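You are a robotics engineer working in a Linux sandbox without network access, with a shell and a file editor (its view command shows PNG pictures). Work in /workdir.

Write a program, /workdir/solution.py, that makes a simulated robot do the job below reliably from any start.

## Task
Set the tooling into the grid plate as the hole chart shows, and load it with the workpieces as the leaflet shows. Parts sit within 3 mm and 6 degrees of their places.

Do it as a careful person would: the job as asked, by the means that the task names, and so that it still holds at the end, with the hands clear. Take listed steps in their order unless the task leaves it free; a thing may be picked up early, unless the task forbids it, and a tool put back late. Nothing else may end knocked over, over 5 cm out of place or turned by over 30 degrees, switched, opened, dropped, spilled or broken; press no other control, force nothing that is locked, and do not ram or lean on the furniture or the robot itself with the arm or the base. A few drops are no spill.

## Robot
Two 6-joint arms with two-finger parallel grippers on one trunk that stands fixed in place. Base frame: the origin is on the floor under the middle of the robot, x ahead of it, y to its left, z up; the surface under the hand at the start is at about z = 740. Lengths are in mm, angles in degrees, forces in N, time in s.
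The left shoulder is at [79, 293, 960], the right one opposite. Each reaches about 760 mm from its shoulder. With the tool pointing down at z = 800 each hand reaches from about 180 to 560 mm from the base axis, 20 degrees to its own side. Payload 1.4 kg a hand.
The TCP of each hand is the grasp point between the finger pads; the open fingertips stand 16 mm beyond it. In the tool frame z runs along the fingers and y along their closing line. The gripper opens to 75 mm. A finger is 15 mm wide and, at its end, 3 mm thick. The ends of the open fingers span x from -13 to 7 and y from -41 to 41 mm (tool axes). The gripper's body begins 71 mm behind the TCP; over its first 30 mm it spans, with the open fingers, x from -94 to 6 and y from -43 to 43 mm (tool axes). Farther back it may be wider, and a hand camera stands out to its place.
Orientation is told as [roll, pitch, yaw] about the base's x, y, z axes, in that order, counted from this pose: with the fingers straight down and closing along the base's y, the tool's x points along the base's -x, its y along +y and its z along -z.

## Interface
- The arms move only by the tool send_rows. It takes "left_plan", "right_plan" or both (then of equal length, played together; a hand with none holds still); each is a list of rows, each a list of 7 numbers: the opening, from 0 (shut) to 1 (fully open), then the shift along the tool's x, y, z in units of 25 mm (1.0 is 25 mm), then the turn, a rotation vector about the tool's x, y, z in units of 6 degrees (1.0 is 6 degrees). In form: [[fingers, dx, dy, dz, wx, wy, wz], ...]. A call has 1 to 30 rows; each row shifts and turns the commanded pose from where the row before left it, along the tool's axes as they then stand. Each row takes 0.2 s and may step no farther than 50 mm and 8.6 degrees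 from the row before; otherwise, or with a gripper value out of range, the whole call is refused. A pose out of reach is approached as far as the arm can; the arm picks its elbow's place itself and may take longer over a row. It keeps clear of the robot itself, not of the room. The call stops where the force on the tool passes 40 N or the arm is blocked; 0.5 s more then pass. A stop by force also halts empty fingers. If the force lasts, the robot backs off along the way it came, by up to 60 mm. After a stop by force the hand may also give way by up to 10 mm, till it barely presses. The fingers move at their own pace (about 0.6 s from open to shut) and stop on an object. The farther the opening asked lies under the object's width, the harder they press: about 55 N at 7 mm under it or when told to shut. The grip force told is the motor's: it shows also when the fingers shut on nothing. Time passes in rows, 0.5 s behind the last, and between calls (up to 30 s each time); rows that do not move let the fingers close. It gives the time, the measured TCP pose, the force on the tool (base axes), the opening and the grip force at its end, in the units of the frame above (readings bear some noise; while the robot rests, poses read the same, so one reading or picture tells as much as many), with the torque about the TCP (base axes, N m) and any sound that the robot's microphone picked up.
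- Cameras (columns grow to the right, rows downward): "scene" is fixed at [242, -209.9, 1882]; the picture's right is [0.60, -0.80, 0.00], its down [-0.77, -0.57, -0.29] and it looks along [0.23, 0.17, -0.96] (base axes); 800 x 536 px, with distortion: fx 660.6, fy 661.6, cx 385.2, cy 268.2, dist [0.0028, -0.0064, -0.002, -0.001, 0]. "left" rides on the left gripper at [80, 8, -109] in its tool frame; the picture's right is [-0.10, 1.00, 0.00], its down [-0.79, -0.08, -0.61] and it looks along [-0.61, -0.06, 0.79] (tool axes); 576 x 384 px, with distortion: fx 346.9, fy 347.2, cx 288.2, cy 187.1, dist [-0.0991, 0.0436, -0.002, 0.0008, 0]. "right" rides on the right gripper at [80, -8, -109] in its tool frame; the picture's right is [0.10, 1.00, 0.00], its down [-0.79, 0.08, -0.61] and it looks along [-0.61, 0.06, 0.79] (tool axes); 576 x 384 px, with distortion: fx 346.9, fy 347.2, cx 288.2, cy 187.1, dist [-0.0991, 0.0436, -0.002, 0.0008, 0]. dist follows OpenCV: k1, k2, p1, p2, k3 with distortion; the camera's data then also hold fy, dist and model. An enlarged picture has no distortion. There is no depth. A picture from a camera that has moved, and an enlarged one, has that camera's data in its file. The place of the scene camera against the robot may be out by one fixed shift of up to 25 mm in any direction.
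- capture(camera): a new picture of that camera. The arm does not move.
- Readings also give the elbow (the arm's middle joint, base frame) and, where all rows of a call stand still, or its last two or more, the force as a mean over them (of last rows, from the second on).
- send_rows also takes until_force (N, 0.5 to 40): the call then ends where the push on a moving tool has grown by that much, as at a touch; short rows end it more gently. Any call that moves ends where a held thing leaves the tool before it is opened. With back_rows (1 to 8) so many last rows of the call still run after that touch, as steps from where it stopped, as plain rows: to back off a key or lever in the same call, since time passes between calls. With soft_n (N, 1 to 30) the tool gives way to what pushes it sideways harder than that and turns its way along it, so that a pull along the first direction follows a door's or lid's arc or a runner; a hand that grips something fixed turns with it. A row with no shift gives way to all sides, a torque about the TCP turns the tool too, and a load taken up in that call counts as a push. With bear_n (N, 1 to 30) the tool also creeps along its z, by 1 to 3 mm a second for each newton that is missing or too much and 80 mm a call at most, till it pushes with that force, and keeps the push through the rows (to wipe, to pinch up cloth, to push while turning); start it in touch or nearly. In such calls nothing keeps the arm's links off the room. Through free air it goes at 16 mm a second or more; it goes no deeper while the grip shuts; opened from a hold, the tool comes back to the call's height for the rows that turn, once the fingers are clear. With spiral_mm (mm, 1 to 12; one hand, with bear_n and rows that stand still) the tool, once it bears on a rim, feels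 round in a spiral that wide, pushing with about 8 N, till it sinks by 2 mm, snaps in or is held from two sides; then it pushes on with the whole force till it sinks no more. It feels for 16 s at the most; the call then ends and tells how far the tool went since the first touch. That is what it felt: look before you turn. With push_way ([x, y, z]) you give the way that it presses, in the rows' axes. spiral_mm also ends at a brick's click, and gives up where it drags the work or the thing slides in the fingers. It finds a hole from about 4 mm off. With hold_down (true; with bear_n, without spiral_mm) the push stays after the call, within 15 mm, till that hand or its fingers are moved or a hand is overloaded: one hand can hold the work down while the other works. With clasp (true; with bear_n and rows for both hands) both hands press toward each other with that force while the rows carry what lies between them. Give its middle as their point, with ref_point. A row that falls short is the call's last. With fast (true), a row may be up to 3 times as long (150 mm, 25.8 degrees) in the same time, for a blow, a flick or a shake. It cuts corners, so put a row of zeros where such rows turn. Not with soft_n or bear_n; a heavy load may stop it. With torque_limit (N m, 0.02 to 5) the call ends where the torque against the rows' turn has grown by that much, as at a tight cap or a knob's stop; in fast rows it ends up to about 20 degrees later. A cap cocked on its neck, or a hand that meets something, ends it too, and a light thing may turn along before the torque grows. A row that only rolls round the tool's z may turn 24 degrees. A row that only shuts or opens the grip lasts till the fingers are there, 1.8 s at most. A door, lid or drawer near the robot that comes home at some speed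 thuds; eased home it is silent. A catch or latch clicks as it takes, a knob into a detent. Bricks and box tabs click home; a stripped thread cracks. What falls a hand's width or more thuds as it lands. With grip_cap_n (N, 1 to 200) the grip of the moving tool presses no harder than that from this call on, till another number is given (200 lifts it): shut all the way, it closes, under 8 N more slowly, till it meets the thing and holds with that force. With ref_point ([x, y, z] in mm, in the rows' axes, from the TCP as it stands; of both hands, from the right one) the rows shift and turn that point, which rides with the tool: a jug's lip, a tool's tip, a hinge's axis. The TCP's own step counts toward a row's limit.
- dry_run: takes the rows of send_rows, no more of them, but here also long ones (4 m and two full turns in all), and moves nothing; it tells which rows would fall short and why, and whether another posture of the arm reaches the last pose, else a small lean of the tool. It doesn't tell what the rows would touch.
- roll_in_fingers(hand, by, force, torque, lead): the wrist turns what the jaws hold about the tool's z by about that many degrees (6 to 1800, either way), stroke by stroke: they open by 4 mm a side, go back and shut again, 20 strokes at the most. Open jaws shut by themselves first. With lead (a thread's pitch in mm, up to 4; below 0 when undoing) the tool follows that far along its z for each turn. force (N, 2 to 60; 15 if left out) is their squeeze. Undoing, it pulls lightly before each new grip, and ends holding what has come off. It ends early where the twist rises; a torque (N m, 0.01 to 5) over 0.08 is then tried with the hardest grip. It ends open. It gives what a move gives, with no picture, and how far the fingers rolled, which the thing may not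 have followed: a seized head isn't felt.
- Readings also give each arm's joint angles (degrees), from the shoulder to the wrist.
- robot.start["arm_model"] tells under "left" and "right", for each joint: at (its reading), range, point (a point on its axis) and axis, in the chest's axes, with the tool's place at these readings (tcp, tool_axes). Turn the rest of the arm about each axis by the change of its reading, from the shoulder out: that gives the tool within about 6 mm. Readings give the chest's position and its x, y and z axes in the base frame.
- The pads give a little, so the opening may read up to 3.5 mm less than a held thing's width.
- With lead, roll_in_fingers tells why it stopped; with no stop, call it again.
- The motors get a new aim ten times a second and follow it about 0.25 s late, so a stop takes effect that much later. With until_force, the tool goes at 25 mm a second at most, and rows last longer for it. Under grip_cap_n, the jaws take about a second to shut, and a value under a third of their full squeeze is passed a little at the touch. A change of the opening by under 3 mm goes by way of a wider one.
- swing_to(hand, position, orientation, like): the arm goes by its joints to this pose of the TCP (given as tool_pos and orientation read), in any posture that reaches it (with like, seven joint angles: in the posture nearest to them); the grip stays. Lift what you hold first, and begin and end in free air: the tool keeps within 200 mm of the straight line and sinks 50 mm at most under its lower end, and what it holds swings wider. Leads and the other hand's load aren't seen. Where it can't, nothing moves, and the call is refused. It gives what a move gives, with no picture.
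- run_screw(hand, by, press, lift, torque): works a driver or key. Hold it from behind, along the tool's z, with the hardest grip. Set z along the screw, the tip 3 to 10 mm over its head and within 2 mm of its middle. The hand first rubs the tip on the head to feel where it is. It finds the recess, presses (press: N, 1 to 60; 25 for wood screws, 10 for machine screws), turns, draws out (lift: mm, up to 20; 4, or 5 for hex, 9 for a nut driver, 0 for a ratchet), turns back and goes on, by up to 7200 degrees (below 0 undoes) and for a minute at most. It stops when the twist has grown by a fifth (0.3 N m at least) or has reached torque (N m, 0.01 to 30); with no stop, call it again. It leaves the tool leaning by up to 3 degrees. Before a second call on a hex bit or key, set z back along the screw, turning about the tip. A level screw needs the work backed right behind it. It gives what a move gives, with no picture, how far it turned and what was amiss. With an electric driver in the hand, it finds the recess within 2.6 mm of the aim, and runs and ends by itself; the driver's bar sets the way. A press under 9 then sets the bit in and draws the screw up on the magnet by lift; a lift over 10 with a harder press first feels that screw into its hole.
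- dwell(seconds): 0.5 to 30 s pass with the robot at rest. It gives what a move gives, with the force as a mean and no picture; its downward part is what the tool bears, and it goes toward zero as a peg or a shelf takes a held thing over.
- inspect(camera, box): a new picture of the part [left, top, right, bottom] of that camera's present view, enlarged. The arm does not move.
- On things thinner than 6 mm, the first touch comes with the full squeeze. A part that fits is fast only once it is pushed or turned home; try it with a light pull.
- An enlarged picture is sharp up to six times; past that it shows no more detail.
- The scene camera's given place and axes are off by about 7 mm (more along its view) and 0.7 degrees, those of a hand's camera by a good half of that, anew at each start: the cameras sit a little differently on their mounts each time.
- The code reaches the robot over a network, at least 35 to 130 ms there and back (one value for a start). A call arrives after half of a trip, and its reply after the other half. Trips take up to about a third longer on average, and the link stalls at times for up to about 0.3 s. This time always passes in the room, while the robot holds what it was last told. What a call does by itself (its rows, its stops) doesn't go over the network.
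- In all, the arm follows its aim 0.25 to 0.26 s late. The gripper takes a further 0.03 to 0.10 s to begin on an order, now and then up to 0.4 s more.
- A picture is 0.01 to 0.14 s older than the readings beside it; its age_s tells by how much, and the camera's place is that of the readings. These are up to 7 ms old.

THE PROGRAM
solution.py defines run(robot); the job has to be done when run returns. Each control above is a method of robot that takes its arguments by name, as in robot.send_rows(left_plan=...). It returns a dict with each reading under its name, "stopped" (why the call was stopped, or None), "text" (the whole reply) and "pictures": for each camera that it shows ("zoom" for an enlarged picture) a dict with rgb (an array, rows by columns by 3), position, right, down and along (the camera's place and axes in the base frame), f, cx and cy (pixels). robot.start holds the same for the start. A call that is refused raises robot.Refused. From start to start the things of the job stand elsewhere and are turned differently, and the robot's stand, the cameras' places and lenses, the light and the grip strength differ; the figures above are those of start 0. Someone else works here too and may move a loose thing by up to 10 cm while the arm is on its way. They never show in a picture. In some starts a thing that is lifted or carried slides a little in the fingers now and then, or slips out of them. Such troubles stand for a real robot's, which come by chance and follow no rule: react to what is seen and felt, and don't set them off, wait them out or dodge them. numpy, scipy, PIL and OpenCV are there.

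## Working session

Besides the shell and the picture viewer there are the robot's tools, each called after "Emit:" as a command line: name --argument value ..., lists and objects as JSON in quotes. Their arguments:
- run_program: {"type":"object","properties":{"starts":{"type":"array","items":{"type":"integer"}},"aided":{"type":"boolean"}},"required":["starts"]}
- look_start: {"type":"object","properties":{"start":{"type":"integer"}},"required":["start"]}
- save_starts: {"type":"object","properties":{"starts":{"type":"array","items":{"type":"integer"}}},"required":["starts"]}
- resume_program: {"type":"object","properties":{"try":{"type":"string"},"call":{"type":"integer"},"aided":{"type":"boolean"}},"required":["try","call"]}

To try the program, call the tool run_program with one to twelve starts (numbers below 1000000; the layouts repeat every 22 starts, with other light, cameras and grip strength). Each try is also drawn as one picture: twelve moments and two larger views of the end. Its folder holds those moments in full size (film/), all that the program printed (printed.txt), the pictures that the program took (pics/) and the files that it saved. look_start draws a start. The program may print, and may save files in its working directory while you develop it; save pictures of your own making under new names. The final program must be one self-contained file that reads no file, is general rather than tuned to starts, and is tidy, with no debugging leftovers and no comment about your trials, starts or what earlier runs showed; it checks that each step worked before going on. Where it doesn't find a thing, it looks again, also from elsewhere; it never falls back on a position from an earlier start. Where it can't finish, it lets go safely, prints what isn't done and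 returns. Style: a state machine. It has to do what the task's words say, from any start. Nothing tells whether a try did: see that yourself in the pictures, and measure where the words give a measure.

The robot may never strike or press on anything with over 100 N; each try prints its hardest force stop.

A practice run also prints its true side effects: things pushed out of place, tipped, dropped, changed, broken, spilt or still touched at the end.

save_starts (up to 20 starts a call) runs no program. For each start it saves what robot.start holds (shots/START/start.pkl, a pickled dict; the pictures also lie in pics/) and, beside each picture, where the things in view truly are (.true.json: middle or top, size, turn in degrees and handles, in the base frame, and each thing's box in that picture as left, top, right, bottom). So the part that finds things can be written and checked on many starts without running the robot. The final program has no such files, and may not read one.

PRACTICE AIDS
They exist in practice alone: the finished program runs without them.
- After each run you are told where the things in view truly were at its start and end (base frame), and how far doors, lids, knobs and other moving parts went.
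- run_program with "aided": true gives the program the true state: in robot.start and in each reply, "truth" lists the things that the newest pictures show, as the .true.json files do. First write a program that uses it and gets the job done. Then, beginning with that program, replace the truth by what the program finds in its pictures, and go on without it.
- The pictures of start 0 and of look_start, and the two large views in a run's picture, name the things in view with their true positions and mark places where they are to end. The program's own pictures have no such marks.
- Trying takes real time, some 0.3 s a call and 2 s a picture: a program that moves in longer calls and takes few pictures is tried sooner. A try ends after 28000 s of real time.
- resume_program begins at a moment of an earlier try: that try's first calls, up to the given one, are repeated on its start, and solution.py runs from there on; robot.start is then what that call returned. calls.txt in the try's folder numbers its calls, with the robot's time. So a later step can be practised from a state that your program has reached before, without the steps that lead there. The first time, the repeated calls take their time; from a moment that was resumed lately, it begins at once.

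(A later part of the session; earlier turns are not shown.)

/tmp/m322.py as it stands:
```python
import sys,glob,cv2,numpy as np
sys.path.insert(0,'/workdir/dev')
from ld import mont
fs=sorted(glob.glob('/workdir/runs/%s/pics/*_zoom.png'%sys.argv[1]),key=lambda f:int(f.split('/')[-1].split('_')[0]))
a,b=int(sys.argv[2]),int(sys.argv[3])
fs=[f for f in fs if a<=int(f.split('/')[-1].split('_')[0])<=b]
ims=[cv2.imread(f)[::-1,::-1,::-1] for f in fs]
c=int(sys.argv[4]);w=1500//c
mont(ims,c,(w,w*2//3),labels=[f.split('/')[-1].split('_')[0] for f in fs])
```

View /tmp/m.png

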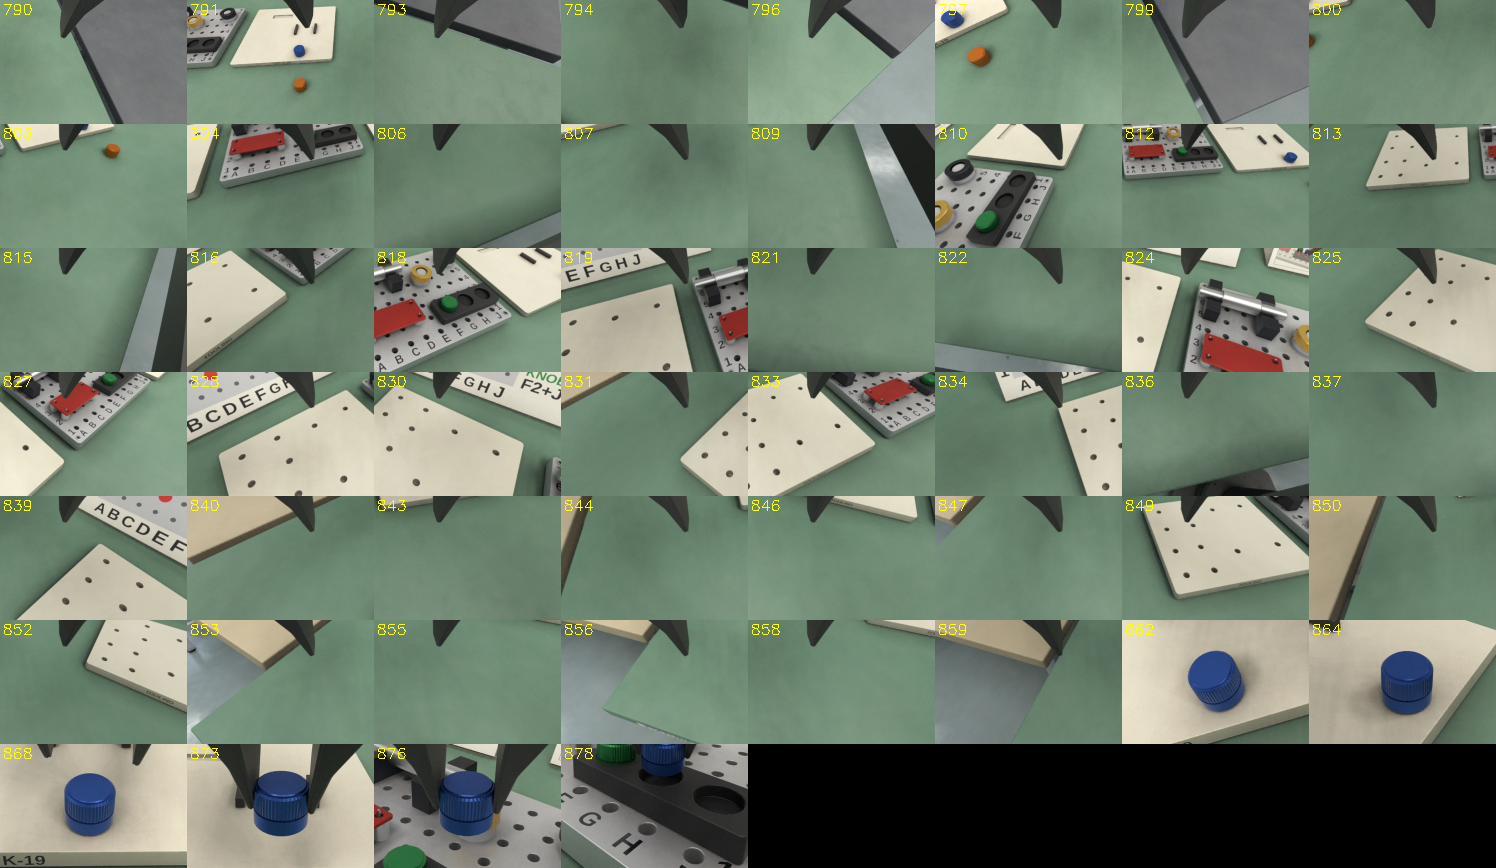

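```bash
cd /workdir && grep -E " 1(0[7-9]|1[0-5])[0-9]\.[0-9] s" runs/039_start322/calls.txt | awk '{printf "%s:%s:%s ",$1,$2,substr($4,1,3)}'; python /tmp/m322.py 039_start322 690 750 6
```

```text
630:1070.3:sen 631:1071.7:sen 632:1073.1:sen 633:1074.0:sen 634:1075.5:sen 635:1078.1:sen 636:1078.2:ins 637:1083.0:sen 638:1083.8:swi 639:1083.9:ins 640:1087.3:sen 641:1087.4:ins 642:1089.0:sen 643:1091.6:sen 644:1094.1:sen 645:1096.3:sen 646:1097.7:sen 647:1098.7:sen 648:1100.8:sen 649:1100.9:ins 650:1105.3:sen 651:1105.4:ins 652:1108.3:sen 653:1108.3:ins 654:1113.1:sen 655:1113.9:swi 656:1116.7:sen 657:1116.7:ins 658:1119.1:sen 659:1120.1:sen 660:1121.0:sen 661:1123.6:sen 662:1123.7:ins 663:1128.2:sen 664:1129.0:swi 665:1129.0:ins 666:1132.8:sen 667:1132.9:ins 668:1134.9:sen 669:1135.6:swi 670:1136.4:swi 671:1137.4:sen 672:1138.5:sen 673:1140.7:sen 674:1143.3:sen 675:1143.4:ins 676:1143.5:ins 677:1146.0:sen 678:1146.0:ins 679:1146.1:ins 680:1148.9:sen 681:1149.0:ins 682:1149.1:ins 683:1151.5:sen 684:1151.6:ins 685:1151.7:ins 686:1156.1:sen 
```

View /tmp/m.png

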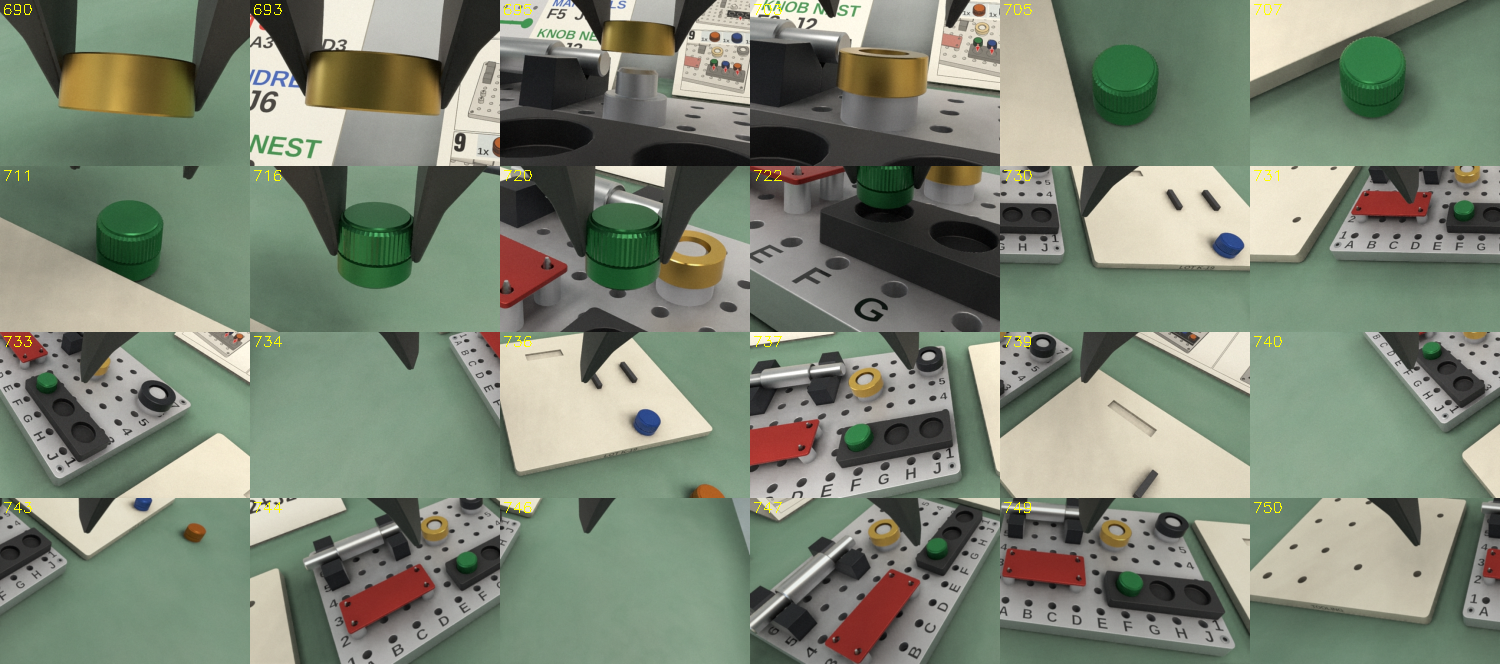

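```bash
cd /workdir && cat src/k_hand.py
```

```text
from j_job import *  # dev
# -------------------------------------------------------------------- handling

NO_PUSH, STRAIGHTEST = np.zeros(3), -56

# By a kind's last word: its weight (N), how deep it sinks into its seat, how far it
# leans to catch the seat's rim and how far from the seat it first touches down.
SEATING = {"block": (2.8, PIN, 12, 5), "stud": (0.5, PIN, 12, 5), "mandrel": (0.6, PIN, 12, 5),
           "nest": (1.2, PIN, 12, 5), "shaft": (3.0, 0, 0, 0), "nameplate": (0.4, 7, 0, 3),
           "ring": (1.0, 12, 0, 2), "knob": (0.5, 7, 12, 5)}

# A known body, how far off it may appear, the support that shows it, and what to enlarge with which margin.
Landmark = collections.namedtuple("Landmark", "body spread proof points margin")


class Hand:
    """Fine moves of an arm with one part, corrected by the arm's own camera.

    The first joint turns smoothly, so it sets the sideways position.  The others stick
    and slip, so along the arm's plane a part is dragged until its seat catches it.
    """

    def __init__(self, cell, arm, part):
        self.cell, self.arm, self.part = cell, arm, part
        self.weight, self.depth, self.lean, self.run_up = SEATING[part.kind.name.split()[-1]]
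        self.point, self.correction, self.push = PAD, pose(), NO_PUSH
        self.hold, self.width = None, 0.0

    @property
    def tool(self):
        return self.correction @ self.arm.tool

    @property
    def gripping(self):
        return self.arm.grip == 0 and 2.5 < self.arm.opening < self.width + 4

    def angles(self, T):
        """The posture for a tool pose, or the nearest one in which the elbow is still steady."""
        q = self.arm.model.angles(inverse(self.correction) @ T)
        return q + np.maximum(STRAIGHTEST - q[..., 2:3], 0) * [0, -0.488, 1, -0.512, 0, 0]

    def miss(self, T):
        return apply(T, self.point) - apply(self.tool, self.point)

    def sideways(self, q):
        return unit(self.arm.model.base[:3, :3] @ rz(q[0] + self.arm.model.zeros[0])[:, 1] * [1, 1, 0])

    def travel(self, T, way):
        """Go to a posture some way above a tool pose."""
        self.correction = pose()
        q = self.angles(shifted(T, way * HOVER + np.outer([22, 12, 0], EZ)))
        fine = (joint_room(q) > 2) & (q[:, 2] > -50) | [False, False, True]
        self.cell.park(self.cell.rig.other(self.arm))
        if self.hold is None:
            self.cell.go(self.arm, q[fine][0])
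        else:
            self.cell.go(self.arm, q[fine][0], self.part, (self.part.kind.shape, self.hold))
        self.arm.anchor()

    def settle(self, T):
        """Shake the joints onto a pose, and learn the load from how far they stay under it."""
        arm, q, self.push = self.arm, self.angles(T), NO_PUSH
        shake = np.outer(np.linspace(1.6, 0.6, 8) * (-1) ** np.arange(8), arm.FRICTION)
        arm.play([*arm.steps([q], 12), *(q + shake), q])
        per_newton = strain(q, EZ)
        REC.say("  settle", self.miss(T), "load %.1f %+.1f" % (arm.load, (q - arm.q) @ per_newton / (per_newton @ per_newton)))  # dev
        arm.load += np.clip(0.7 * (q - arm.q) @ per_newton / (per_newton @ per_newton), -1, 1)

    def glide(self, T, rows, push=NO_PUSH, shake=0.0, in_plane=True):
        """Move the point straight to where T has it, against the joints' friction and with a push (N)."""
        arm, tip = self.arm, pose(p=self.point)
        twist, side = difference(T @ tip, self.tool @ tip), self.sideways(arm.q)
        if in_plane:
            twist = np.concatenate([twist[:3] - side * (side @ twist[:3]), side * (side @ twist[3:])])
        path = np.array([nudged(self.tool @ tip, twist * share) for share in np.linspace(0, 1, rows)])
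        q = self.angles(path @ inverse(tip)) - arm.slack
        q += np.clip((q[-1] - q[0]) / 0.25, -1, 1) * arm.drag
        q += strain(q, np.linspace(self.push, push, rows) @ arm.model.base[:3, :3], self.point)
        q += shake * np.outer((-1) ** np.arange(rows), arm.FRICTION)
        self.push = push
        arm.play([*arm.steps(q[:1]), *q[1:]])
        REC.say("  glide", np.array([np.cross(side, EZ), side, EZ]) @ -self.miss(T), difference(self.tool, T)[3:], arm.force)  # dev

    def relax(self):
        self.push, self.arm.load = NO_PUSH, 0.0
        self.arm.move(self.arm.q, speed=15.0)

    def sight(self, landmark):
        """Correct the tool's pose by a picture of a landmark; tells whether that showed."""
        shape, T = landmark.body
        view = self.cell.rig.look(self.arm.side, landmark.points, landmark.margin)
        view.doubt = 0.02
        others = [other for other in self.cell.things(self.part) if other[0] is not shape]
        if self.hold is not None:
            others.append((self.part.kind.shape, self.arm.tool @ self.hold))
        fits = []
        for size in np.linspace(0, 3, 12):
            guess = nudged(inverse(self.correction) @ T, self.cell.random.normal(0, size, 6) @ landmark.spread ** 0.5)
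            fits.append(Fit(shape, guess, landmark.spread, [view], others, (4, 2, 1)))
            if fits[-1].support > SURE:
                break
        fit = max(fits, key=lambda fit: fit.support)
        REC.say("  sight %.2f" % fit.support, difference(T, fit.T)[:3], len(fits), "q3 %.0f" % self.arm.q[2])  # dev
        REC.note(tag="sight", k=self.part.kind.name, T=fit.T) if shape is self.part.kind.shape else 0  # dev
        if fit.support > landmark.proof:
            self.correction = T @ inverse(fit.T)
        return fit.support > landmark.proof

    def swivel(self, distance, onward):
        """Shift the point sideways with the first joint; onward if it last turned the same way."""
        arm, q = self.arm, self.arm.commanded
        step = np.degrees(distance / norm(apply(arm.reading, self.point)[:2]))
        q[0] = q[0] + 0.8 * step if onward else arm.q[0] + np.sign(step) * arm.FRICTION[0] + step
        arm.play([(arm.commanded + q) / 2, q])

    def align(self, T, tolerance, landmark):
        """Bring the point into the arm's plane through its place in T; tells whether the landmark showed."""
        last = 0.0
        for _ in range(6):
            seen = self.sight(landmark)
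            distance = self.miss(T) @ self.sideways(self.arm.q)
            REC.say("  align %.2f" % distance)  # dev
            if abs(distance) < tolerance or not seen and self.hold is None:
                break
            self.swivel(distance, distance * last > 0)
            last = distance
        return seen

    def landmark_under(self, T):
        """The plate's holes under a tool pose or, where the nest hides them, the nest."""
        spot = np.append(apply(T, self.point)[:2], PLATE_TOP - PIN)
        under = [(shape, place) for shape, place in self.cell.things(self.part)
                 if shape is PLATE or shape is NEST and (abs(apply(inverse(place), spot)) < shape.half)[:2].all()]
        margin = 28 + self.part.kind.shape.radius / 2
        return Landmark(under[-1], spread_of(1, 1, 1, 0.15, 0.15, 0.15), SURE, spot, margin)

    @property
    def part_as_landmark(self):
        return Landmark(self.part.body, spread_of(1.5, 1.5, 1, 0.1, 0.1, 0.1), 0.42 if self.part.failures else 0.48,
                        apply(self.part.T, self.part.kind.shape.corners), 14)

    def reach_for(self, T, opening):
        """Hover over a grasp; tells whether the part is still seen there."""
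        hover = shifted(T, upward(T) * HOVER)
        self.arm.grip = opening
        self.travel(T, upward(T))
        self.settle(hover)
        return self.align(hover, 1.5, self.part_as_landmark)

    def grip(self, T, grasp, width):
        """Sink onto a grasp, a low one till the fingertips touch, and shut; tells whether the part is held.

        A stretched arm is not where it is read, so it looks again after each move.  Fingers
        that are cramped by something else come closer together once they are around the part.
        """
        balls = hand_at(T, self.arm.opening, FINGERTIPS)
        wide, narrow = gaps_to(self.cell.things(self.part), np.array([balls, hand_at(T, width + 3, FINGERTIPS)]), 2)
        low = (balls[:, 2] - balls[:, 3] - self.cell.ground(balls[:, :3])).min() < 3
        cramped, stretched, self.width = (narrow - wide).max() > 1.2, self.angles(T)[2] < -40, width
        for round_, rows in enumerate((18, 6, 8, 6, 8, 6) if stretched else (9, 4, 4, 4)):
            self.glide(shifted(T, -(2.5 if low else 0.3) * upward(T)), rows, in_plane=False)
            if stretched:
                self.sight(self.part_as_landmark)
            if cramped and (round_ or norm(self.miss(T)) < 6):
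                self.arm.grip, cramped = width + 3, False
                REC.say("  narrowed")  # dev
            elif norm(self.miss(T)) < 2.8 and self.miss(T)[2] > -1:
                break
        if max(stretched * self.miss(T) @ T[:3, 2], norm(self.miss(T)) - 7) > 3 + self.part.failures / 2:
            return False
        hold = shifted(inverse(grasp), self.miss(T) @ T[:3, :3] * [1, 0, 1])
        self.relax()
        self.arm.set_grip(0)
        REC.say("  opening %.1f of %.0f" % (self.arm.opening, width))  # dev
        if self.gripping:
            self.hold, self.width = hold, self.arm.opening + 1
        return self.gripping

    def lift(self, height):
        self.push, self.arm.load = NO_PUSH, self.weight
        self.glide(shifted(self.tool, height * EZ), 10, shake=0.7)

    def look_at_hold(self):
        """Measure how the part lies in the fingers; tells by how much (mm) that has changed."""
        arm, kind, shape, before = self.arm, self.part.kind, self.part.kind.shape, self.hold
        view = self.cell.rig.look(arm.side, apply(arm.tool @ before, shape.corners), 12)
        view.doubt, axes, options = 0.05, np.kron(np.eye(2), arm.tool[:3, :3]), []
        for cocking in (0.7, 5, 0.7, 5, 0.7):
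            spread = axes @ spread_of(2, 1, 2, cocking, 4, cocking) @ axes.T
            likely_holds = itertools.cycle([before, *kind.squeezed(before), self.hold])
            for size, likely in zip(np.linspace(0, 1, 36), likely_holds):
                guess = nudged(likely, self.cell.random.normal(0, size, 6) * [6, 0, 6, 2 * cocking, 20, cocking])
                fit = Fit(shape, arm.tool @ guess, spread, [view], reaches=(3.5 + cocking, 3, 1.5, 1))
                hold = inverse(arm.tool) @ fit.T
                change = norm(apply(hold, shape.corners) - apply(before, shape.corners)).max()
                misfit = np.clip(abs(kind.dent(hold, arm.opening) - 0.6) - 1, 0, 3)
                options.append((fit.support - 0.007 * min(change, 18) - 0.008 * cocking - misfit / 10, change, hold))
            worth, change, self.hold = max(options, key=lambda option: option[0])
            if worth > SURE + 0.04:
                break
        self.part.support = worth
        REC.say("  hold %.2f (first %.2f)" % (worth, options[0][0]), difference(self.hold, before), "opening %.1f" % arm.opening)  # dev
        REC.note(tag="held", k=self.part.kind.name, T=arm.tool @ self.hold)  # dev
        return change

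    def approaches(self, T):
        """The ways into the seat that leave room: (leading point, tool pose at the rim, run-up)."""
        kind, seated = self.part.kind, T @ self.hold
        side, bodies = self.sideways(self.angles(T)), self.cell.obstacles(self.part)
        bottom = apply(seated, kind.shape.corners)[:, 2].min()
        tips = apply(seated, kind.pins) if len(kind.pins) else np.array([[*seated[:2, 3], bottom]])
        options = []
        for share, way in itertools.product((1, 0.7, 0.4, 0), (1, -1)):
            R, run_up = turn(-side * way * share * self.lean), np.cross(side, EZ) * way * self.run_up
            lead = tips[np.argmin(tips @ R[2])]
            rim = pose(R, lead + self.depth * EZ) @ shifted(T, -lead)
            q = self.arm.model.angles(shifted(rim, np.outer([1.3, -0.4], run_up)))
            room = np.minimum(clearance(self.arm, q, self.width, bodies, 3), joint_room(q)).min()
            stretch = max(-49 - q[:, 2].min(), 0)
            options.append((3 - room + stretch / 4 - 2 * share - 0.35 * way, way, apply(inverse(T), lead), rim, run_up))
        options.sort(key=lambda option: option[0])
        reverse = next(option for option in options if option[1] != options[0][1])
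        REC.say("  approach cost %.1f way %d, reverse %.1f" % (*options[0][:2], reverse[0]))  # dev
        return [option[2:] for option in (options[0], options[0], reverse) if option[0] < options[0][0] + 2.5]

    def insert(self, T, attempt):
        """Work the part into the seat where the tool has pose T; tells whether it went home."""
        approaches = self.approaches(T)
        self.point, rim, run_up = approaches[attempt % len(approaches)]
        aside = self.sideways(self.arm.q) * (0, 0, 0, 1.3, -1.3)[attempt % 5]
        start = shifted(rim, run_up + aside + 8 * EZ)
        self.settle(start)
        self.align(start, 0.5, self.landmark_under(start))
        self.glide(shifted(rim, run_up), 5, -1.5 * EZ)
        self.glide(shifted(rim, -0.6 * run_up), 10, -4 * EZ - 0.4 * run_up)
        self.glide(shifted(T, (self.depth - 3) * EZ), 10, -5 * EZ, 1.0)
        corners = self.part.kind.shape.corners
        seated = apply(T @ self.hold, corners)
        for force in (5, 8, 11):
            self.glide(T, 8, -force * EZ, 1.0)
            if force > 5:
                self.look_at_hold()
                self.sight(self.landmark_under(T))
            rises = (apply(self.tool @ self.hold, corners) - seated)[:, 2]
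            if not 1.2 < rises.mean() < self.depth - 1.5:
                break
        home = rises.max() < 0.66 * self.depth and norm(self.miss(T)[:2]) < 7
        REC.say("  INSERT", self.part.kind.name, attempt, "rise %.1f" % rises.max(), self.arm.q.round(), home)  # dev
        if not home:
            self.relax()
            self.lift(self.depth + 16 - rises.mean())
        return home

    def below(self):
        """The pose of the held part on the ground right under it."""
        T = self.tool @ self.hold
        return resting(self.part.kind.shape, T[:3, :3], [*T[:2, 3], self.cell.ground(T[:3, 3])])

    def set_down(self, T):
        """Lower the part until it touches the ground, about where the tool has pose T."""
        self.point = self.hold[:3, 3]
        self.settle(shifted(T, 15 * EZ))
        if self.cell.ground(apply(T, self.point)) > 0:
            self.align(shifted(T, 15 * EZ), 0.5, self.landmark_under(T))
        self.glide(T, 8)
        self.glide(self.tool, 4, -(0.7 + self.weight / 2) * EZ)

    def release(self, opening):
        self.relax()
        self.hold, self.point = None, PAD
        self.arm.set_grip(opening)
        self.glide(shifted(self.tool, upward(self.tool) * HOVER), 8, in_plane=False)
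```

```bash
cd /workdir && cat src/i_find.py; cat runs/039_start319/printed.txt; wc -l runs/039_*/calls.txt; tail -qn1 runs/039_*/calls.txt
```

```text
from h_cell import *  # dev
# ---------------------------------------------------------------- finding things

# A tint is (log red/green, log blue/green), counted from the plate's grey.
TINTS = {"red": (1.1, -0.1), "orange": (0.52, -0.92), "brass": (0.12, -0.72), "blue": (-0.5, 0.6),
         "green": (-0.88, -0.54)}
COLOURS = [*TINTS, "black", "steel"]
BLACK, STEEL, BARE, GREY, HIDDEN = range(len(TINTS), len(TINTS) + 5)


def cover(view, size, pieces, scale=0.5, origin=(0, 0), grow=0):
    """A mask of where convex pieces show in a scaled picture that begins at origin."""
    mask = np.zeros(size, np.uint8)
    for points in pieces:
        pixels = (view.project(points[view.depth(points) > 15]) - origin) * scale
        if len(pixels) > 2:
            cv2.fillConvexPoly(mask, cv2.convexHull(pixels.round().astype(np.int32)), 1)
    return widened(mask, grow)


def widened(mask, pixels):
    disc = cv2.getStructuringElement(cv2.MORPH_ELLIPSE, (2 * abs(pixels) + 1,) * 2)
    return (cv2.dilate if pixels > 0 else cv2.erode)(mask.astype(np.uint8), disc) > 0


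def opened(mask, pixels):
    return widened(widened(mask, -pixels), pixels)


def pieces_of(*bodies):
    return [apply(T, points) for shape, T in bodies for points in shape.pieces]


def pick(image, pixels, outside):
    """The image's values at the nearest pixels."""
    x, y = np.moveaxis(pixels.round().astype(int), -1, 0)
    inside = (x >= 0) & (y >= 0) & (x < image.shape[1]) & (y < image.shape[0])
    return np.where(inside, image[y * inside, x * inside], outside)


class Finder:
    """Sorts the pixels of some views by colour and explains them with shapes."""

    def __init__(self, cell, views):
        self.cell, self.views, self.labels = cell, views, {}
        self.trace = []  # dev

    def tint_and_light(self, view, colours=None):
        colours = cv2.pyrDown(view.rgb) if colours is None else colours
        colours = (colours.astype(np.float32) + 3) / (self.cell.greys[view.camera] + 3)
        return np.log(colours[..., ::2] / colours[..., 1:2]), colours.max(-1)

    def tints_at(self, points):
        """The tint of each point in each view; not a number where the view doesn't show it."""
        tints = []
        for view in self.views:
            pixels = view.project(points)
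            tint = self.tint_and_light(view, view.sample(pixels, 2))[0]
            hand = cover(view, view.size[::-1] // 2, pieces_of(*view.own_hand), grow=6)
            tints.append(np.where(pick(hand, pixels / 2, True)[..., None], np.nan, tint).astype(np.float16))
        return np.array(tints)

    def find_fixtures(self):
        """Learn the tints and the extent of the mat, and where the trays and cards stand."""
        cell, step = self.cell, 5
        x, y = np.meshgrid(np.arange(-460, 300, step), np.arange(-760, 760, step))
        points = np.stack([x, y, 0 * x], -1)
        tints = self.tints_at(points)
        cell.tints = {name: np.nanmedian(tints[:, area].reshape(-1, 2).astype(float), 0) for name, area in (
            ("mat", (abs(x + 190) < 60) & (abs(y) < 500)), ("tray", (abs(x) < 60) & (abs(abs(y) - 272) < 70)))}
        seen = np.isfinite(tints[..., 0]).sum(0) + 1e-3
        mat = sum(norm(tint - cell.tints["mat"]) < 0.06 for tint in tints) / seen
        beyond = np.append(y[(mat > 0.7).sum(1) < 8, 0], [-760, 760])
        front = x[0, np.argmax((mat > 0.7).sum(0) > 30)]
        cell.mat = np.column_stack(grid(np.linspace(front + 15, 300, 30), np.linspace(
            beyond[beyond < 0].max() + 20, beyond[beyond > 0].min() - 20, 60), 0))
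        white = sum(norm(tint - cell.tints["tray"]) < 0.1 for tint in tints) / seen - mat
        for name, (shape, T) in list(cell.fixtures.items())[1:]:
            foot = shape.edges[shape.edges[:, 2] + shape.middle[2] < 0.5, :3] + shape.middle
            inward = EX if shape is CARD else -unit(foot)
            dx, dy, yaw = grid(*((range(-30, 130, 4), range(-80, 81, 8), range(-16, 17)) if shape is CARD
                                 else (range(-48, 49, 4), range(-48, 49, 4), range(-10, 11, 2))))
            poses = pose(rz(yaw), apply(T, -shape.middle) + np.column_stack([dx, dy, 0 * dx]))
            score = 0
            for depth in (-14, -5, 5, 14):
                outline = apply(poses, (foot + depth * inward)[::2]) - points[0, 0]
                score += np.sign(depth) * pick(white, outline[..., :2] / step, 0).sum(1)
            T = poses[np.argmax(score)] @ pose(p=shape.middle)
            fit = Fit(shape, T, spread_of(8, 8, 0.01, 0.01, 0.01, 2), self.views, reaches=(12, 6, 3))
            cell.fixtures[name] = shape, fit.T

    def label(self, view):
        """What each pixel of the halved picture shows."""
        cell, (tint, light) = self.cell, self.tint_and_light(view)

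        def shows(pieces, grow=0):
            return cover(view, light.shape, pieces, grow=grow)

        plate, tool_tray, work_tray, *others = pieces_of(*cell.fixtures.values())
        top = shows([piece[piece[:, 2] > 10] for piece in (tool_tray, work_tray)], -2)
        field = shows([slab(165, 215, PLATE_TOP, PLATE_TOP)]) & ~shows(HOLES[:, None] + circle(5.5, 0, count=8), 1)
        holes = shows(HOLES[:, None] + circle(3, 0, count=8))
        on_plate, mat = shows([plate], 2), ~shows([plate, tool_tray, work_tray], 2)
        shine = np.minimum(light / np.where(mat, 0.72, 1.05), 1.1).astype(np.float32)
        light = light / cv2.morphologyEx(shine, cv2.MORPH_CLOSE, np.ones((int(45 * view.f / view.eye[2]) | 1,) * 2))
        off_mat = norm(tint - cell.tints["mat"]) > np.maximum(0.6 * norm(tint), 0.09)
        off_tray = cv2.blur(tint - cell.tints["tray"], (3, 3)) @ unit(-cell.tints["tray"]) > 0.04
        glint = light - cv2.medianBlur((light * 100).astype(np.uint8), 31) / 100
        off_plate = field & opened((glint > 0.11) | (glint < -0.15), 1) | widened(opened(holes & (glint > -0.12), 1), 2)
        black = (light < 0.24) | (light < 0.54) & np.where(top, off_tray, off_mat)
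        black = np.where(on_plate, opened(black, int(2.4 * view.f / view.eye[2] + 1)), opened(black, 1))
        steel = mat & off_mat | top & off_tray | off_plate
        labels = np.select([black, steel, mat | top | field], [BLACK, STEEL, BARE], GREY)
        gaps = norm(tint[..., None, :] - np.array([*TINTS.values(), 1.6 * cell.tints["mat"], (0.05, -0.1)], np.float32))
        labels = np.where((gaps.argmin(-1) < len(TINTS)) & (light > 0.2), gaps.argmin(-1), labels)
        beside_cards = [card + aside * EY for card in others[2:] for aside in (-20, 20)]
        foreign = shows(others + beside_cards + pieces_of(*view.own_hand), 2) | mat & ~shows([cell.mat])
        foreign |= shows([apply(T, shape.edges[:, :3]) for shape, T in cell.robot_bodies()], 4)
        self.labels[view] = np.where(foreign & (labels >= BLACK) | shows(others[2:]), HIDDEN, labels).astype(np.uint8)

    def explain(self, body):
        for view, labels in self.labels.items():
            labels[cover(view, labels.shape, pieces_of(body), grow=2)] = HIDDEN

    def warm_points(self, points, colours):
        """For each colour, the points where most of the views show it."""
        seen = np.array([pick(labels, view.project(points) / 2, np.uint8(HIDDEN))
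                         for view, labels in self.labels.items()])
        voters = {colour: (seen < (GREY if colour == STEEL else HIDDEN)).sum(0) for colour in colours}
        return [points[2 * (seen == colour).sum(0) > np.maximum(voters[colour], 2)] for colour in colours]

    def best_views(self, point, most=6):
        """The views that show the point best, from different sides."""
        views, around = list(self.labels), point + np.vstack([circle(8, 0, count=8), circle(30, 0, count=8)])
        sights = np.array([view.eye - point for view in views])
        worth = np.array([(pick(self.labels[view], view.project(around) / 2, HIDDEN) != HIDDEN).mean() ** 2 * view.f
                          for view in views]) / norm(sights)
        chosen = []
        while len(chosen) < most and worth.max() > 0.05:
            chosen.append(views[worth.argmax()])
            worth *= np.minimum(angle_between(sights, sights[worth.argmax()]) / 30, 1)
        return chosen

    def guesses(self, kind, votes, point):
        """For each way that a kind may lean, the pose near point that gets most votes, with these."""
        reach = kind.shape.radius + 4
        patches = [Patch(view, image, point, reach, 20) for view, image in votes.items()]
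        steps = np.linspace(-0.8, 0.8, 27) * reach
        places = np.column_stack(grid(point[0] + steps, point[1] + steps, np.arange(1, 52, 2.5)))
        places = places[places[:, 2] > self.cell.ground(places)]
        spots = [patch.spots(places) for patch in patches]
        ground = self.cell.ground(places)
        for lean in kind.leans:
            bottom = places[:, 2] + (kind.shape.corners @ lean[2]).min()
            afloat = np.where(bottom > -3, 0.5 * bottom + 4 * np.minimum(abs(bottom), abs(bottom - ground)), np.inf)
            span = 1 if kind.round and abs(lean[2, 2]) > 0.999 else 360
            options = []
            for R in rz(np.arange(0, span, 12 if kind.shape.radius > 35 else 30)) @ lean:
                score = np.mean([patch.scores(kind.shape, R)[spot] for patch, spot in zip(patches, spots)], 0) - afloat
                options.append((score.max(), kind, pose(R, places[score.argmax()])))
            yield max(options, key=lambda option: option[0])

    def match(self, kinds, colour, point, views):
        """The kind and the fit that best explain a colour around a point, and their votes."""
        cell, worth = self.cell, np.full(HIDDEN + 1, -0.2, np.float32)
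        worth[[STEEL, BARE, GREY]] = (0, -0.18, -0.03) if colour == STEEL else (0.2, -1, -0.7)
        worth[[HIDDEN, colour]] = 0, 1
        votes = {view: worth[self.labels[view]] for view in views}
        for view, image in votes.items():
            before = point + unit((view.eye - point) * [1, 1, 0]) * 25
            if cell.ground(before) > cell.ground(point):
                screen = min(pieces_of(*cell.fixtures.values())[:3], key=lambda piece: norm(piece.mean(0) - before))
                image[cover(view, image.shape, [screen]) & (image < 0)] = 0
        guesses = [guess for kind in kinds for guess in self.guesses(kind, votes, point)]
        patches = [Patch(view, image, point, 60, 50) for view, image in votes.items()]
        top, results = max(score for score, _, _ in guesses), []
        guesses = [(kind, T) for score, kind, T in guesses if score > top - 0.3 * abs(top) - 60]
        for attempt in range(16):
            for kind, T in guesses:
                guess = (shifted(T, cell.random.normal(0, 3.5 * min(attempt, 1), 3)) if attempt < 6
                         else cell.scattered(kind, T[:3, 3]))
                fit = cell.fit(kind.shape, guess, views, (9, 5, 2.5, 1.2)[1 - attempt % 2:])
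                results.append((kind, fit, np.mean([patch.score(kind.shape, fit.T) for patch in patches])))
            if max(fit.support for _, fit, _ in results) > SURE + 0.05:
                break
        top = max(score for _, _, score in results)
        self.last = results  # dev
        return max(results, key=lambda result: result[1].support + 0.4 * result[2] / (abs(top) + 150))

    def find(self, kinds, points):
        """Parts of the given kinds above the given points of the table, the surest first."""
        for view in self.views:
            self.label(view)
        for part in self.cell.parts:
            self.explain(part.body)
        found, colours = [], sorted({COLOURS.index(kind.shape.colour) for kind in kinds})
        space = np.vstack([points + z * EZ for z in range(7, 50, 9)])
        space = space[(space[:, 2] > self.cell.ground(space) - 1.5) & ~self.cell.behind_card(space)]
        for colour, warm in zip(colours, self.warm_points(space, colours)):
            alike = [kind for kind in kinds if kind.shape.colour == COLOURS[colour]]
            for _ in range(10 + 2 * len(alike)):
                warm = self.warm_points(warm, [colour])[0]
                near = max(cKDTree(warm).query_ball_point(warm, 16), key=len, default=[])
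                if not alike or len(near) < (5 if colour == STEEL else 30):
                    break
                point = warm[near].mean(0)
                warm = warm[norm(warm - point) > 9]
                views = self.best_views(point)
                if len(views) < 2:
                    continue
                kind, fit, score = self.match(list(dict.fromkeys(alike)), colour, point, views)
                self.trace.append((point, len(near), score, kind, fit, self.last))  # dev
                likely = fit.support > (0.3 if score > (20 if colour == STEEL else 150) else SURE + 0.1)
                if likely and not self.cell.behind_card(fit.T[:3, 3]):
                    found.append(Part(kind, fit.T, fit.support))
                    self.explain((kind.shape, fit.T))
                    if fit.support > SURE:
                        alike.remove(kind)
        return sorted(found, key=lambda part: -part.support)


class Patch:
    """A view's votes in a square around a point, scaled so that reach mm are half pixels."""

    def __init__(self, view, votes, point, reach, half):
        self.view, self.point, self.half, self.area = view, point, half, (reach / half) ** 2
        self.scale, self.middle = view.depth(point) / view.f * half / reach, view.project(point)
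        warp = np.column_stack([2 * self.scale * np.eye(2), 2 * half - self.middle * self.scale])
        self.votes = cv2.warpAffine(votes, warp, (4 * half + 1,) * 2) * self.area

    def mask(self, shape, T, half):
        return cover(self.view, (2 * half + 1,) * 2, pieces_of((shape, T)), self.scale,
                     self.middle - half / self.scale)

    def score(self, shape, T):
        return self.votes[self.mask(shape, T, 2 * self.half)].sum()

    def scores(self, shape, R):
        """The score of a turned shape for each of its shifts across the patch."""
        mask = self.mask(shape, pose(R, self.point), self.half)
        return cv2.matchTemplate(self.votes.astype(np.float32), mask.astype(np.float32), cv2.TM_CCORR).ravel()

    def spots(self, places):
        """Which of these scores belong to the given places."""
        shifts = ((self.view.project(places) - self.middle) * self.scale).round().astype(int)
        return (np.clip(shifts, -self.half, self.half) + self.half) @ [1, 2 * self.half + 1]
All parts are in place.
   677 runs/039_start313/calls.txt
   750 runs/039_start315/calls.txt
   788 runs/039_start316/calls.txt
   810 runs/039_start317/calls.txt
   773 runs/039_start318/calls.txt
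   734 runs/039_start319/calls.txt
   842 runs/039_start320/calls.txt
   838 runs/039_start321/calls.txt
  1176 runs/039_start322/calls.txt
  7388 total
677 1107.0 s send_rows
750 1187.0 s send_rows
788 1336.7 s send_rows
810 1363.3 s send_rows
773 1268.4 s send_rows
734 1194.7 s send_rows
842 1437.5 s send_rows
838 1368.7 s send_rows
1176 1642.0 s send_rows
```

```bash
cd /workdir && sed -n 56,120p dev/ld.py; cat dev/rec.py; ls dev; cat dev/p6.py; grep -n -E "SURVEY|SEARCH" runs/038_start307/printed.txt | head -30
```

```text
builtins.REC=_R()
def cell_of(run,cls=None):
    import h_cell
    L=base.load(run);st=dict(L[0][3])
    class Rb: start=st;Refused=KeyError
    c=(cls or h_cell.Cell)(Rb);m=next(e[2]['m'] for e in L if e[1]=='note' and e[2].get('tag')=='models')
    for a in c.arms: a.model.__dict__.update(m[a.side]);a.q=a.parked.copy();a.aim=a.reading=forward(a.q)
    S=h_cell.standing
    c.fixtures={"plate":S(PLATE),"tool tray":S(TOOL_TRAY,0,272),"work tray":S(WORK_TRAY,0,-272),"chart":S(CARD,115,230),"leaflet":S(CARD,115,-230)}
    C=views(run,('',))
    for cam in('left','right'): c.greys[cam]=np.median([plate_colour(v) for v in C if v.camera==cam][4:],0)
    c.truth=st.get('truth');c.log=L;return c
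LUT=np.array([[255,0,0],[255,128,0],[200,200,0],[0,0,255],[0,255,0],[0,0,0],[255,255,255],[90,130,100],[150,150,170],[110,60,110]],np.uint8)
import sys,pickle,time,traceback
np.set_printoptions(precision=2,suppress=True,linewidth=200)
class Rec:
    def __init__(s,robot):
        global REC;REC=s;s.tag='';s.txt=open('log.txt','w')
        s.r=robot;s.start=robot.start;s.Refused=robot.Refused;s.f=open('log.pkl','wb');s.n=0;s.truth=robot.start.get('truth');s.t=0
        if len(s.start['pictures'])<3: s.start=dict(s.start,pictures={c:robot.capture(camera=c)['pictures'][c] for c in('left','right','scene')})
        s.put('start',{},s.start)
    def put(s,name,kw,r,dt=0):
        s.truth=r.get('truth',s.truth);s.t=r.get('time_s',s.t);s.last=r
        r=dict(r);r['pictures']={c:{k:v for k,v in p.items() if k!='rgb'} for c,p in r.get('pictures',{}).items()}
        pickle.dump((s.n,name,kw,r,dt),s.f);s.f.flush();s.n+=1
    def note(s,**kw):
        pickle.dump((s.n-1,'note',kw,{},0),s.f);s.f.flush()
    def say(s,*a):
        print(*a,file=s.txt,flush=True)
    def state(s,job,st):
        import resource
        s.tag=st.name;s.say('%s call %d t=%.0f cpu=%.0f mem=%d'%(st.name,s.n-1,s.t,time.process_time(),resource.getrusage(0).ru_maxrss/1024),job.place.name if job.place else '')
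        c=job.cell
        if st.name in('CHOOSE','PLAN','SEARCH','SURVEY'):
            s.note(tag='world',state=st.name,m={a.side:dict(a.model.__dict__) for a in c.arms},fx={n:T for n,(_,T) in c.fixtures.items()},parts=[(p.kind.name,p.T,p.failures) for p in c.parts],greys=c.greys,tints=c.tints,mat=c.mat,
              filled=[c.parts.index(p.part) if p.part else None for p in job.places],place=job.places.index(job.place) if job.place else None,part=c.parts.index(job.part) if job.part in c.parts else None,
              arms={a.side:(a.aim,a.grip,a.load,a.q,a.slack) for a in c.arms},scene=c.rig.scene_camera)
    def __getattr__(s,name):
        def f(**kw):
            t=time.time();r=getattr(s.r,name)(**kw);s.put(name,kw,r,time.time()-t);return r
        return f
a10.py
a3.py
a3b.py
a7.py
a9.py
base.py
bi.py
boot.py
build.sh
cal1.py
cal2.py
cal3.py
creep.py
dims.py
e1.py
e10.py
e11.py
e2.py
e3.py
e4.py
e5.py
e6.py
e7.py
e8.py
e9.py
f1.py
f2.py
far.py
found
fr.py
gl.py
hack_flat.py
ins.py
ins2.py
ins_stats.py
ks.py
lab.py
landed.py
ld.py
lg.sh
lh.py
lint.py
m1.py
m2.py
m3.py
m4.py
me.py
miss.py
mont.py
ms.py
np_err.py
oor.py
p1.py
p2.py
p3.py
p4.py
p5.py
p6.py
p7.py
plate0.py
plot.py
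ps.py
rad.py
rec.py
replay.py
rows.pkl
rt.py
sc.py
sd.py
se.py
sub.py
sumlog.py
sv.py
t_cal.py
tab.py
tr.py
trace.py
v.py
"""p6.py run_start:call place : full plans at a logged moment"""
import sys;sys.path.insert(0,'/workdir/dev')
from p5 import *
def show(c,p,goal,n=int(__import__("os").environ.get("N",2))):
    t=time.time()
    for cost,legs in itertools.islice(plans(c,p,goal,[]),n):
        print('  %.1f'%cost,[(a.side[0],'w%.0f'%s0.kind.widths[g],a.model.angles(s0.choice(a,g)[0]).round().astype(int)[2:].tolist(),s1 and (s1.T[:3,3].round().tolist(),round(angle_between(s1.T[:3,2],EZ)))) for a,g,s0,s1 in legs],'%.0fs'%(time.time()-t))
if __name__=='__main__':
  for a in sys.argv[1:]:
    a,name=a.split('/');c,p=at(a);print(a,p.kind.name,p.T[:3,3])
    show(c,p,[x for s in leaflet() for x in s if name in x.name][0])
  print(__import__('resource').getrusage(0).ru_maxrss//1024,'MB')
```

```bash
cd /workdir && cat src/e_arm.py; for s in 319; do awk '{print $1,$2,$4}' runs/039_start$s/calls.txt | awk '{if($3=="swing_to"&&p=="swing_to")print; p=$3}'; done; for s in 313 315 316 317 318 320 321 322; do echo $s; awk '{print $1,$2,$4}' runs/039_start$s/calls.txt | awk '{if($3=="swing_to"&&p=="swing_to")print; p=$3}'; done
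```

```text
from c_view import *  # dev
# ------------------------------------------------------------------------- arms

FULL_OPENING, TABLE_HEIGHT = 75.0, 740.0


class Stopped(Exception):
    """A move ended before its last row."""


class Arm:
    """One arm: its readings, its commanded pose and its moves through joint space."""

    FRICTION = np.array([0.3, 1.1, -0.8, 0.7, 0.65, 0.6])

    def __init__(self, rig, side):
        self.rig, self.side = rig, side
        self.sign = 1 if side == "left" else -1
        start = rig.robot.start
        self.origin = np.array(start["chest position"]) + [*start["arm_model"][side]["point"][0][:2], 0]
        self.q, self.slack, self.grip, self.load = None, np.zeros(6), FULL_OPENING, 0.0
        self.read(start)
        self.aim = self.reading
        mount = inverse(shifted(self.reading, self.origin)) @ reported_pose(start["pictures"][side])
        self.model = Calibration(pose(p=self.origin - TABLE_HEIGHT * EZ), mount)
        self.parked = np.array([80.0 * self.sign, 0, 20, -20, 0, 0])

    def read(self, reply):
        """Take over the readings; joint angles and tool pose refine each other."""
        def value(name):
            return np.array(reply[f"{self.side}_{name}"], float)

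        R = Rotation.from_euler("xyz", value("orientation"), degrees=True).as_matrix()
        q = np.delete(value("joint angles"), 2) - [0, 0, 90, 90, 90, 0]
        self.update(pose(R @ DOWN, value("tool_pos")), q * [-self.sign, 1, 1, 1, self.sign, self.sign], 1.0)
        self.opening, self.force = float(value("opening")), value("ft_force")

    def update(self, tool, q, trust):
        self.reading = shifted(tool, -self.origin)
        weight = np.repeat([0.4, 1, trust], [3, 3, 6])
        miss = np.concatenate([difference(self.reading, forward(q)), np.zeros(6)])
        q = q + np.linalg.lstsq(np.vstack([jacobian(q), np.eye(6)]) * weight[:, None], miss * weight,
                                rcond=None)[0]
        if self.q is not None:
            self.slack = np.clip(self.slack + self.q - q, -Calibration.PLAY, Calibration.PLAY)
        self.q = q

    @property
    def tool(self):
        return self.model.tool(self.q + self.slack)

    @property
    def drag(self):
        """How far each joint trails its command while it turns."""
        return np.array([0.15, 0.27 + 0.048 * weight_torque(self.q)[1], 0.52, 0.78, 0.55, 0.5])

    @property
    def commanded(self):
        q = backward(self.aim)
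        return q - strain(q, self.load * EZ)

    def play(self, postures):
        """Command one posture after the other, a row each, with an allowance for the load (N)."""
        rows, postures = [], np.array(postures)
        for T in forward(postures + strain(postures, self.load * EZ)):
            step = inverse(self.aim) @ T
            shift, twist = step[:3, 3].round(1), turn_vector(step[:3, :3]).round(2)
            self.aim = self.aim @ pose(turn(twist), shift)
            rows.append([float(x) for x in (self.grip / FULL_OPENING, *shift / 25, *twist / 6)])
        for first in range(0, len(rows), 30):
            reply = self.rig.call("send_rows", **{f"{self.side}_plan": rows[first:first + 30]})
            if reply["stopped"] or "out of reach" in reply["text"]:
                self.aim = self.reading
                raise Stopped(reply["stopped"] or "out of reach")

    def steps(self, waypoints, speed=40.0):
        """Postures for rows that pass through the waypoints at speed mm a row."""
        postures = [self.commanded]
        for q in waypoints:
            line = np.linspace(postures[-1], q, 13)
            T = forward(line)
            move = difference(T[1:], T[:-1]) * 12
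            count = max(norm(move[:, :3]).max() / speed, norm(move[:, 3:]).max() / min(8, speed / 2), 1)
            postures += list(np.linspace(postures[-1], q, int(np.ceil(count)) + 1)[1:])
        return postures[1:]

    def move(self, *waypoints, speed=40.0):
        self.play(self.steps(waypoints, speed) + [waypoints[-1]])

    def anchor(self):
        """Set the commanded pose absolutely, which ends the drift of relative rows."""
        angles = Rotation.from_matrix(self.aim[:3, :3] @ DOWN).as_euler("xyz", degrees=True).round(1)
        position = (self.aim[:3, 3] + self.origin).round(1)
        try:
            self.rig.call("swing_to", hand=self.side, position=position.tolist(), orientation=angles.tolist())
        except self.rig.robot.Refused:
            return
        self.aim = pose(Rotation.from_euler("xyz", angles, degrees=True).as_matrix() @ DOWN,
                        position - self.origin)

    def set_grip(self, opening):
        self.grip = float(np.clip(opening, 0, FULL_OPENING))
        self.play([self.commanded])


class Rig:
    """The robot's two arms and three cameras."""

    def __init__(self, robot):
        self.robot = robot
        self.arms = {side: Arm(self, side) for side in ("left", "right")}
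        self.scene_camera = shifted(reported_pose(robot.start["pictures"]["scene"]), -TABLE_HEIGHT * EZ)

    def call(self, control, **arguments):
        reply = getattr(self.robot, control)(**arguments)
        for arm in self.arms.values():
            arm.read(reply)
        return reply

    def other(self, arm):
        return self.arms["right" if arm.side == "left" else "left"]

    def move_frame(self, T):
        self.scene_camera = T @ self.scene_camera
        for arm in self.arms.values():
            arm.model = Calibration(T @ arm.model.given_base, arm.model.given_mount)

    def camera_pose(self, camera):
        arm = self.arms.get(camera)
        return arm.tool @ arm.model.mount if arm else self.scene_camera

    def look(self, camera, points=None, margin=0.0):
        """A picture of the whole view, or one enlarged to the points with a margin (mm)."""
        whole = View(self.robot.start["pictures"][camera], camera, self.camera_pose(camera))
        middle, half = whole.size / 2, whole.size / 2
        if points is not None:
            points = np.reshape(points, (-1, 3))
            pad = (margin * whole.f / np.maximum(whole.depth(points), 30))[:, None]
            low, high = (whole.project(points) - pad).min(0), (whole.project(points) + pad).max(0)
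            half = half * np.clip(((high - low) / whole.size).max(), 1 / 6, 1)
            flat = ((low + high) / 2 - whole.middle) / whole.f
            bulge = self.robot.start["pictures"][camera]["dist"][0] * min(flat @ flat, 0.7)
            middle = np.clip(whole.middle + flat * whole.f * (1 + bulge), half, whole.size - half)
        return self.inspect(camera, np.ravel([middle - half, middle + half] / whole.size))

    def inspect(self, camera, shares):
        """An enlarged picture of a box that is given in shares of the whole view."""
        size = self.robot.start["pictures"][camera]["rgb"].shape[1::-1]
        box = np.round(np.multiply(shares, 2 * size)).astype(int).tolist()
        picture = self.robot.inspect(camera=camera, box=box)["pictures"]["zoom"]
        arm = self.arms.get(camera)
        if arm:
            arm.update(reported_pose(picture) @ inverse(arm.model.given_mount), arm.q, 0.1)
        view = View(picture, camera, self.camera_pose(camera))
        view.own_hand = fingers_at(arm.tool, arm.opening + 0.6) if arm else []
        REC.note(view=view.T, tag=REC.tag, tool=arm and arm.tool, op=arm and arm.opening)  # dev
        return view


def looking_at(arm, target, azimuth, elevation, distance, lift=12.0, roll=0.0):
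    """Tool poses whose camera sees target, lift degrees off its axis, away from the fingers."""
    R = rz(azimuth) @ ry(elevation)
    axes = R @ rx(roll) @ ry(-np.asarray(lift)) @ np.array([[0, 0, 1], [1, 0, 0], [0, 1, 0.0]])
    return pose(axes, target - R[..., 0] * np.asarray(distance)[..., None]) @ inverse(arm.model.mount)
181 267.0 swing_to
313
315
316
317
318
320
321
508 850.4 swing_to
562 926.9 swing_to
322
194 270.6 swing_to
670 1136.4 swing_to
```

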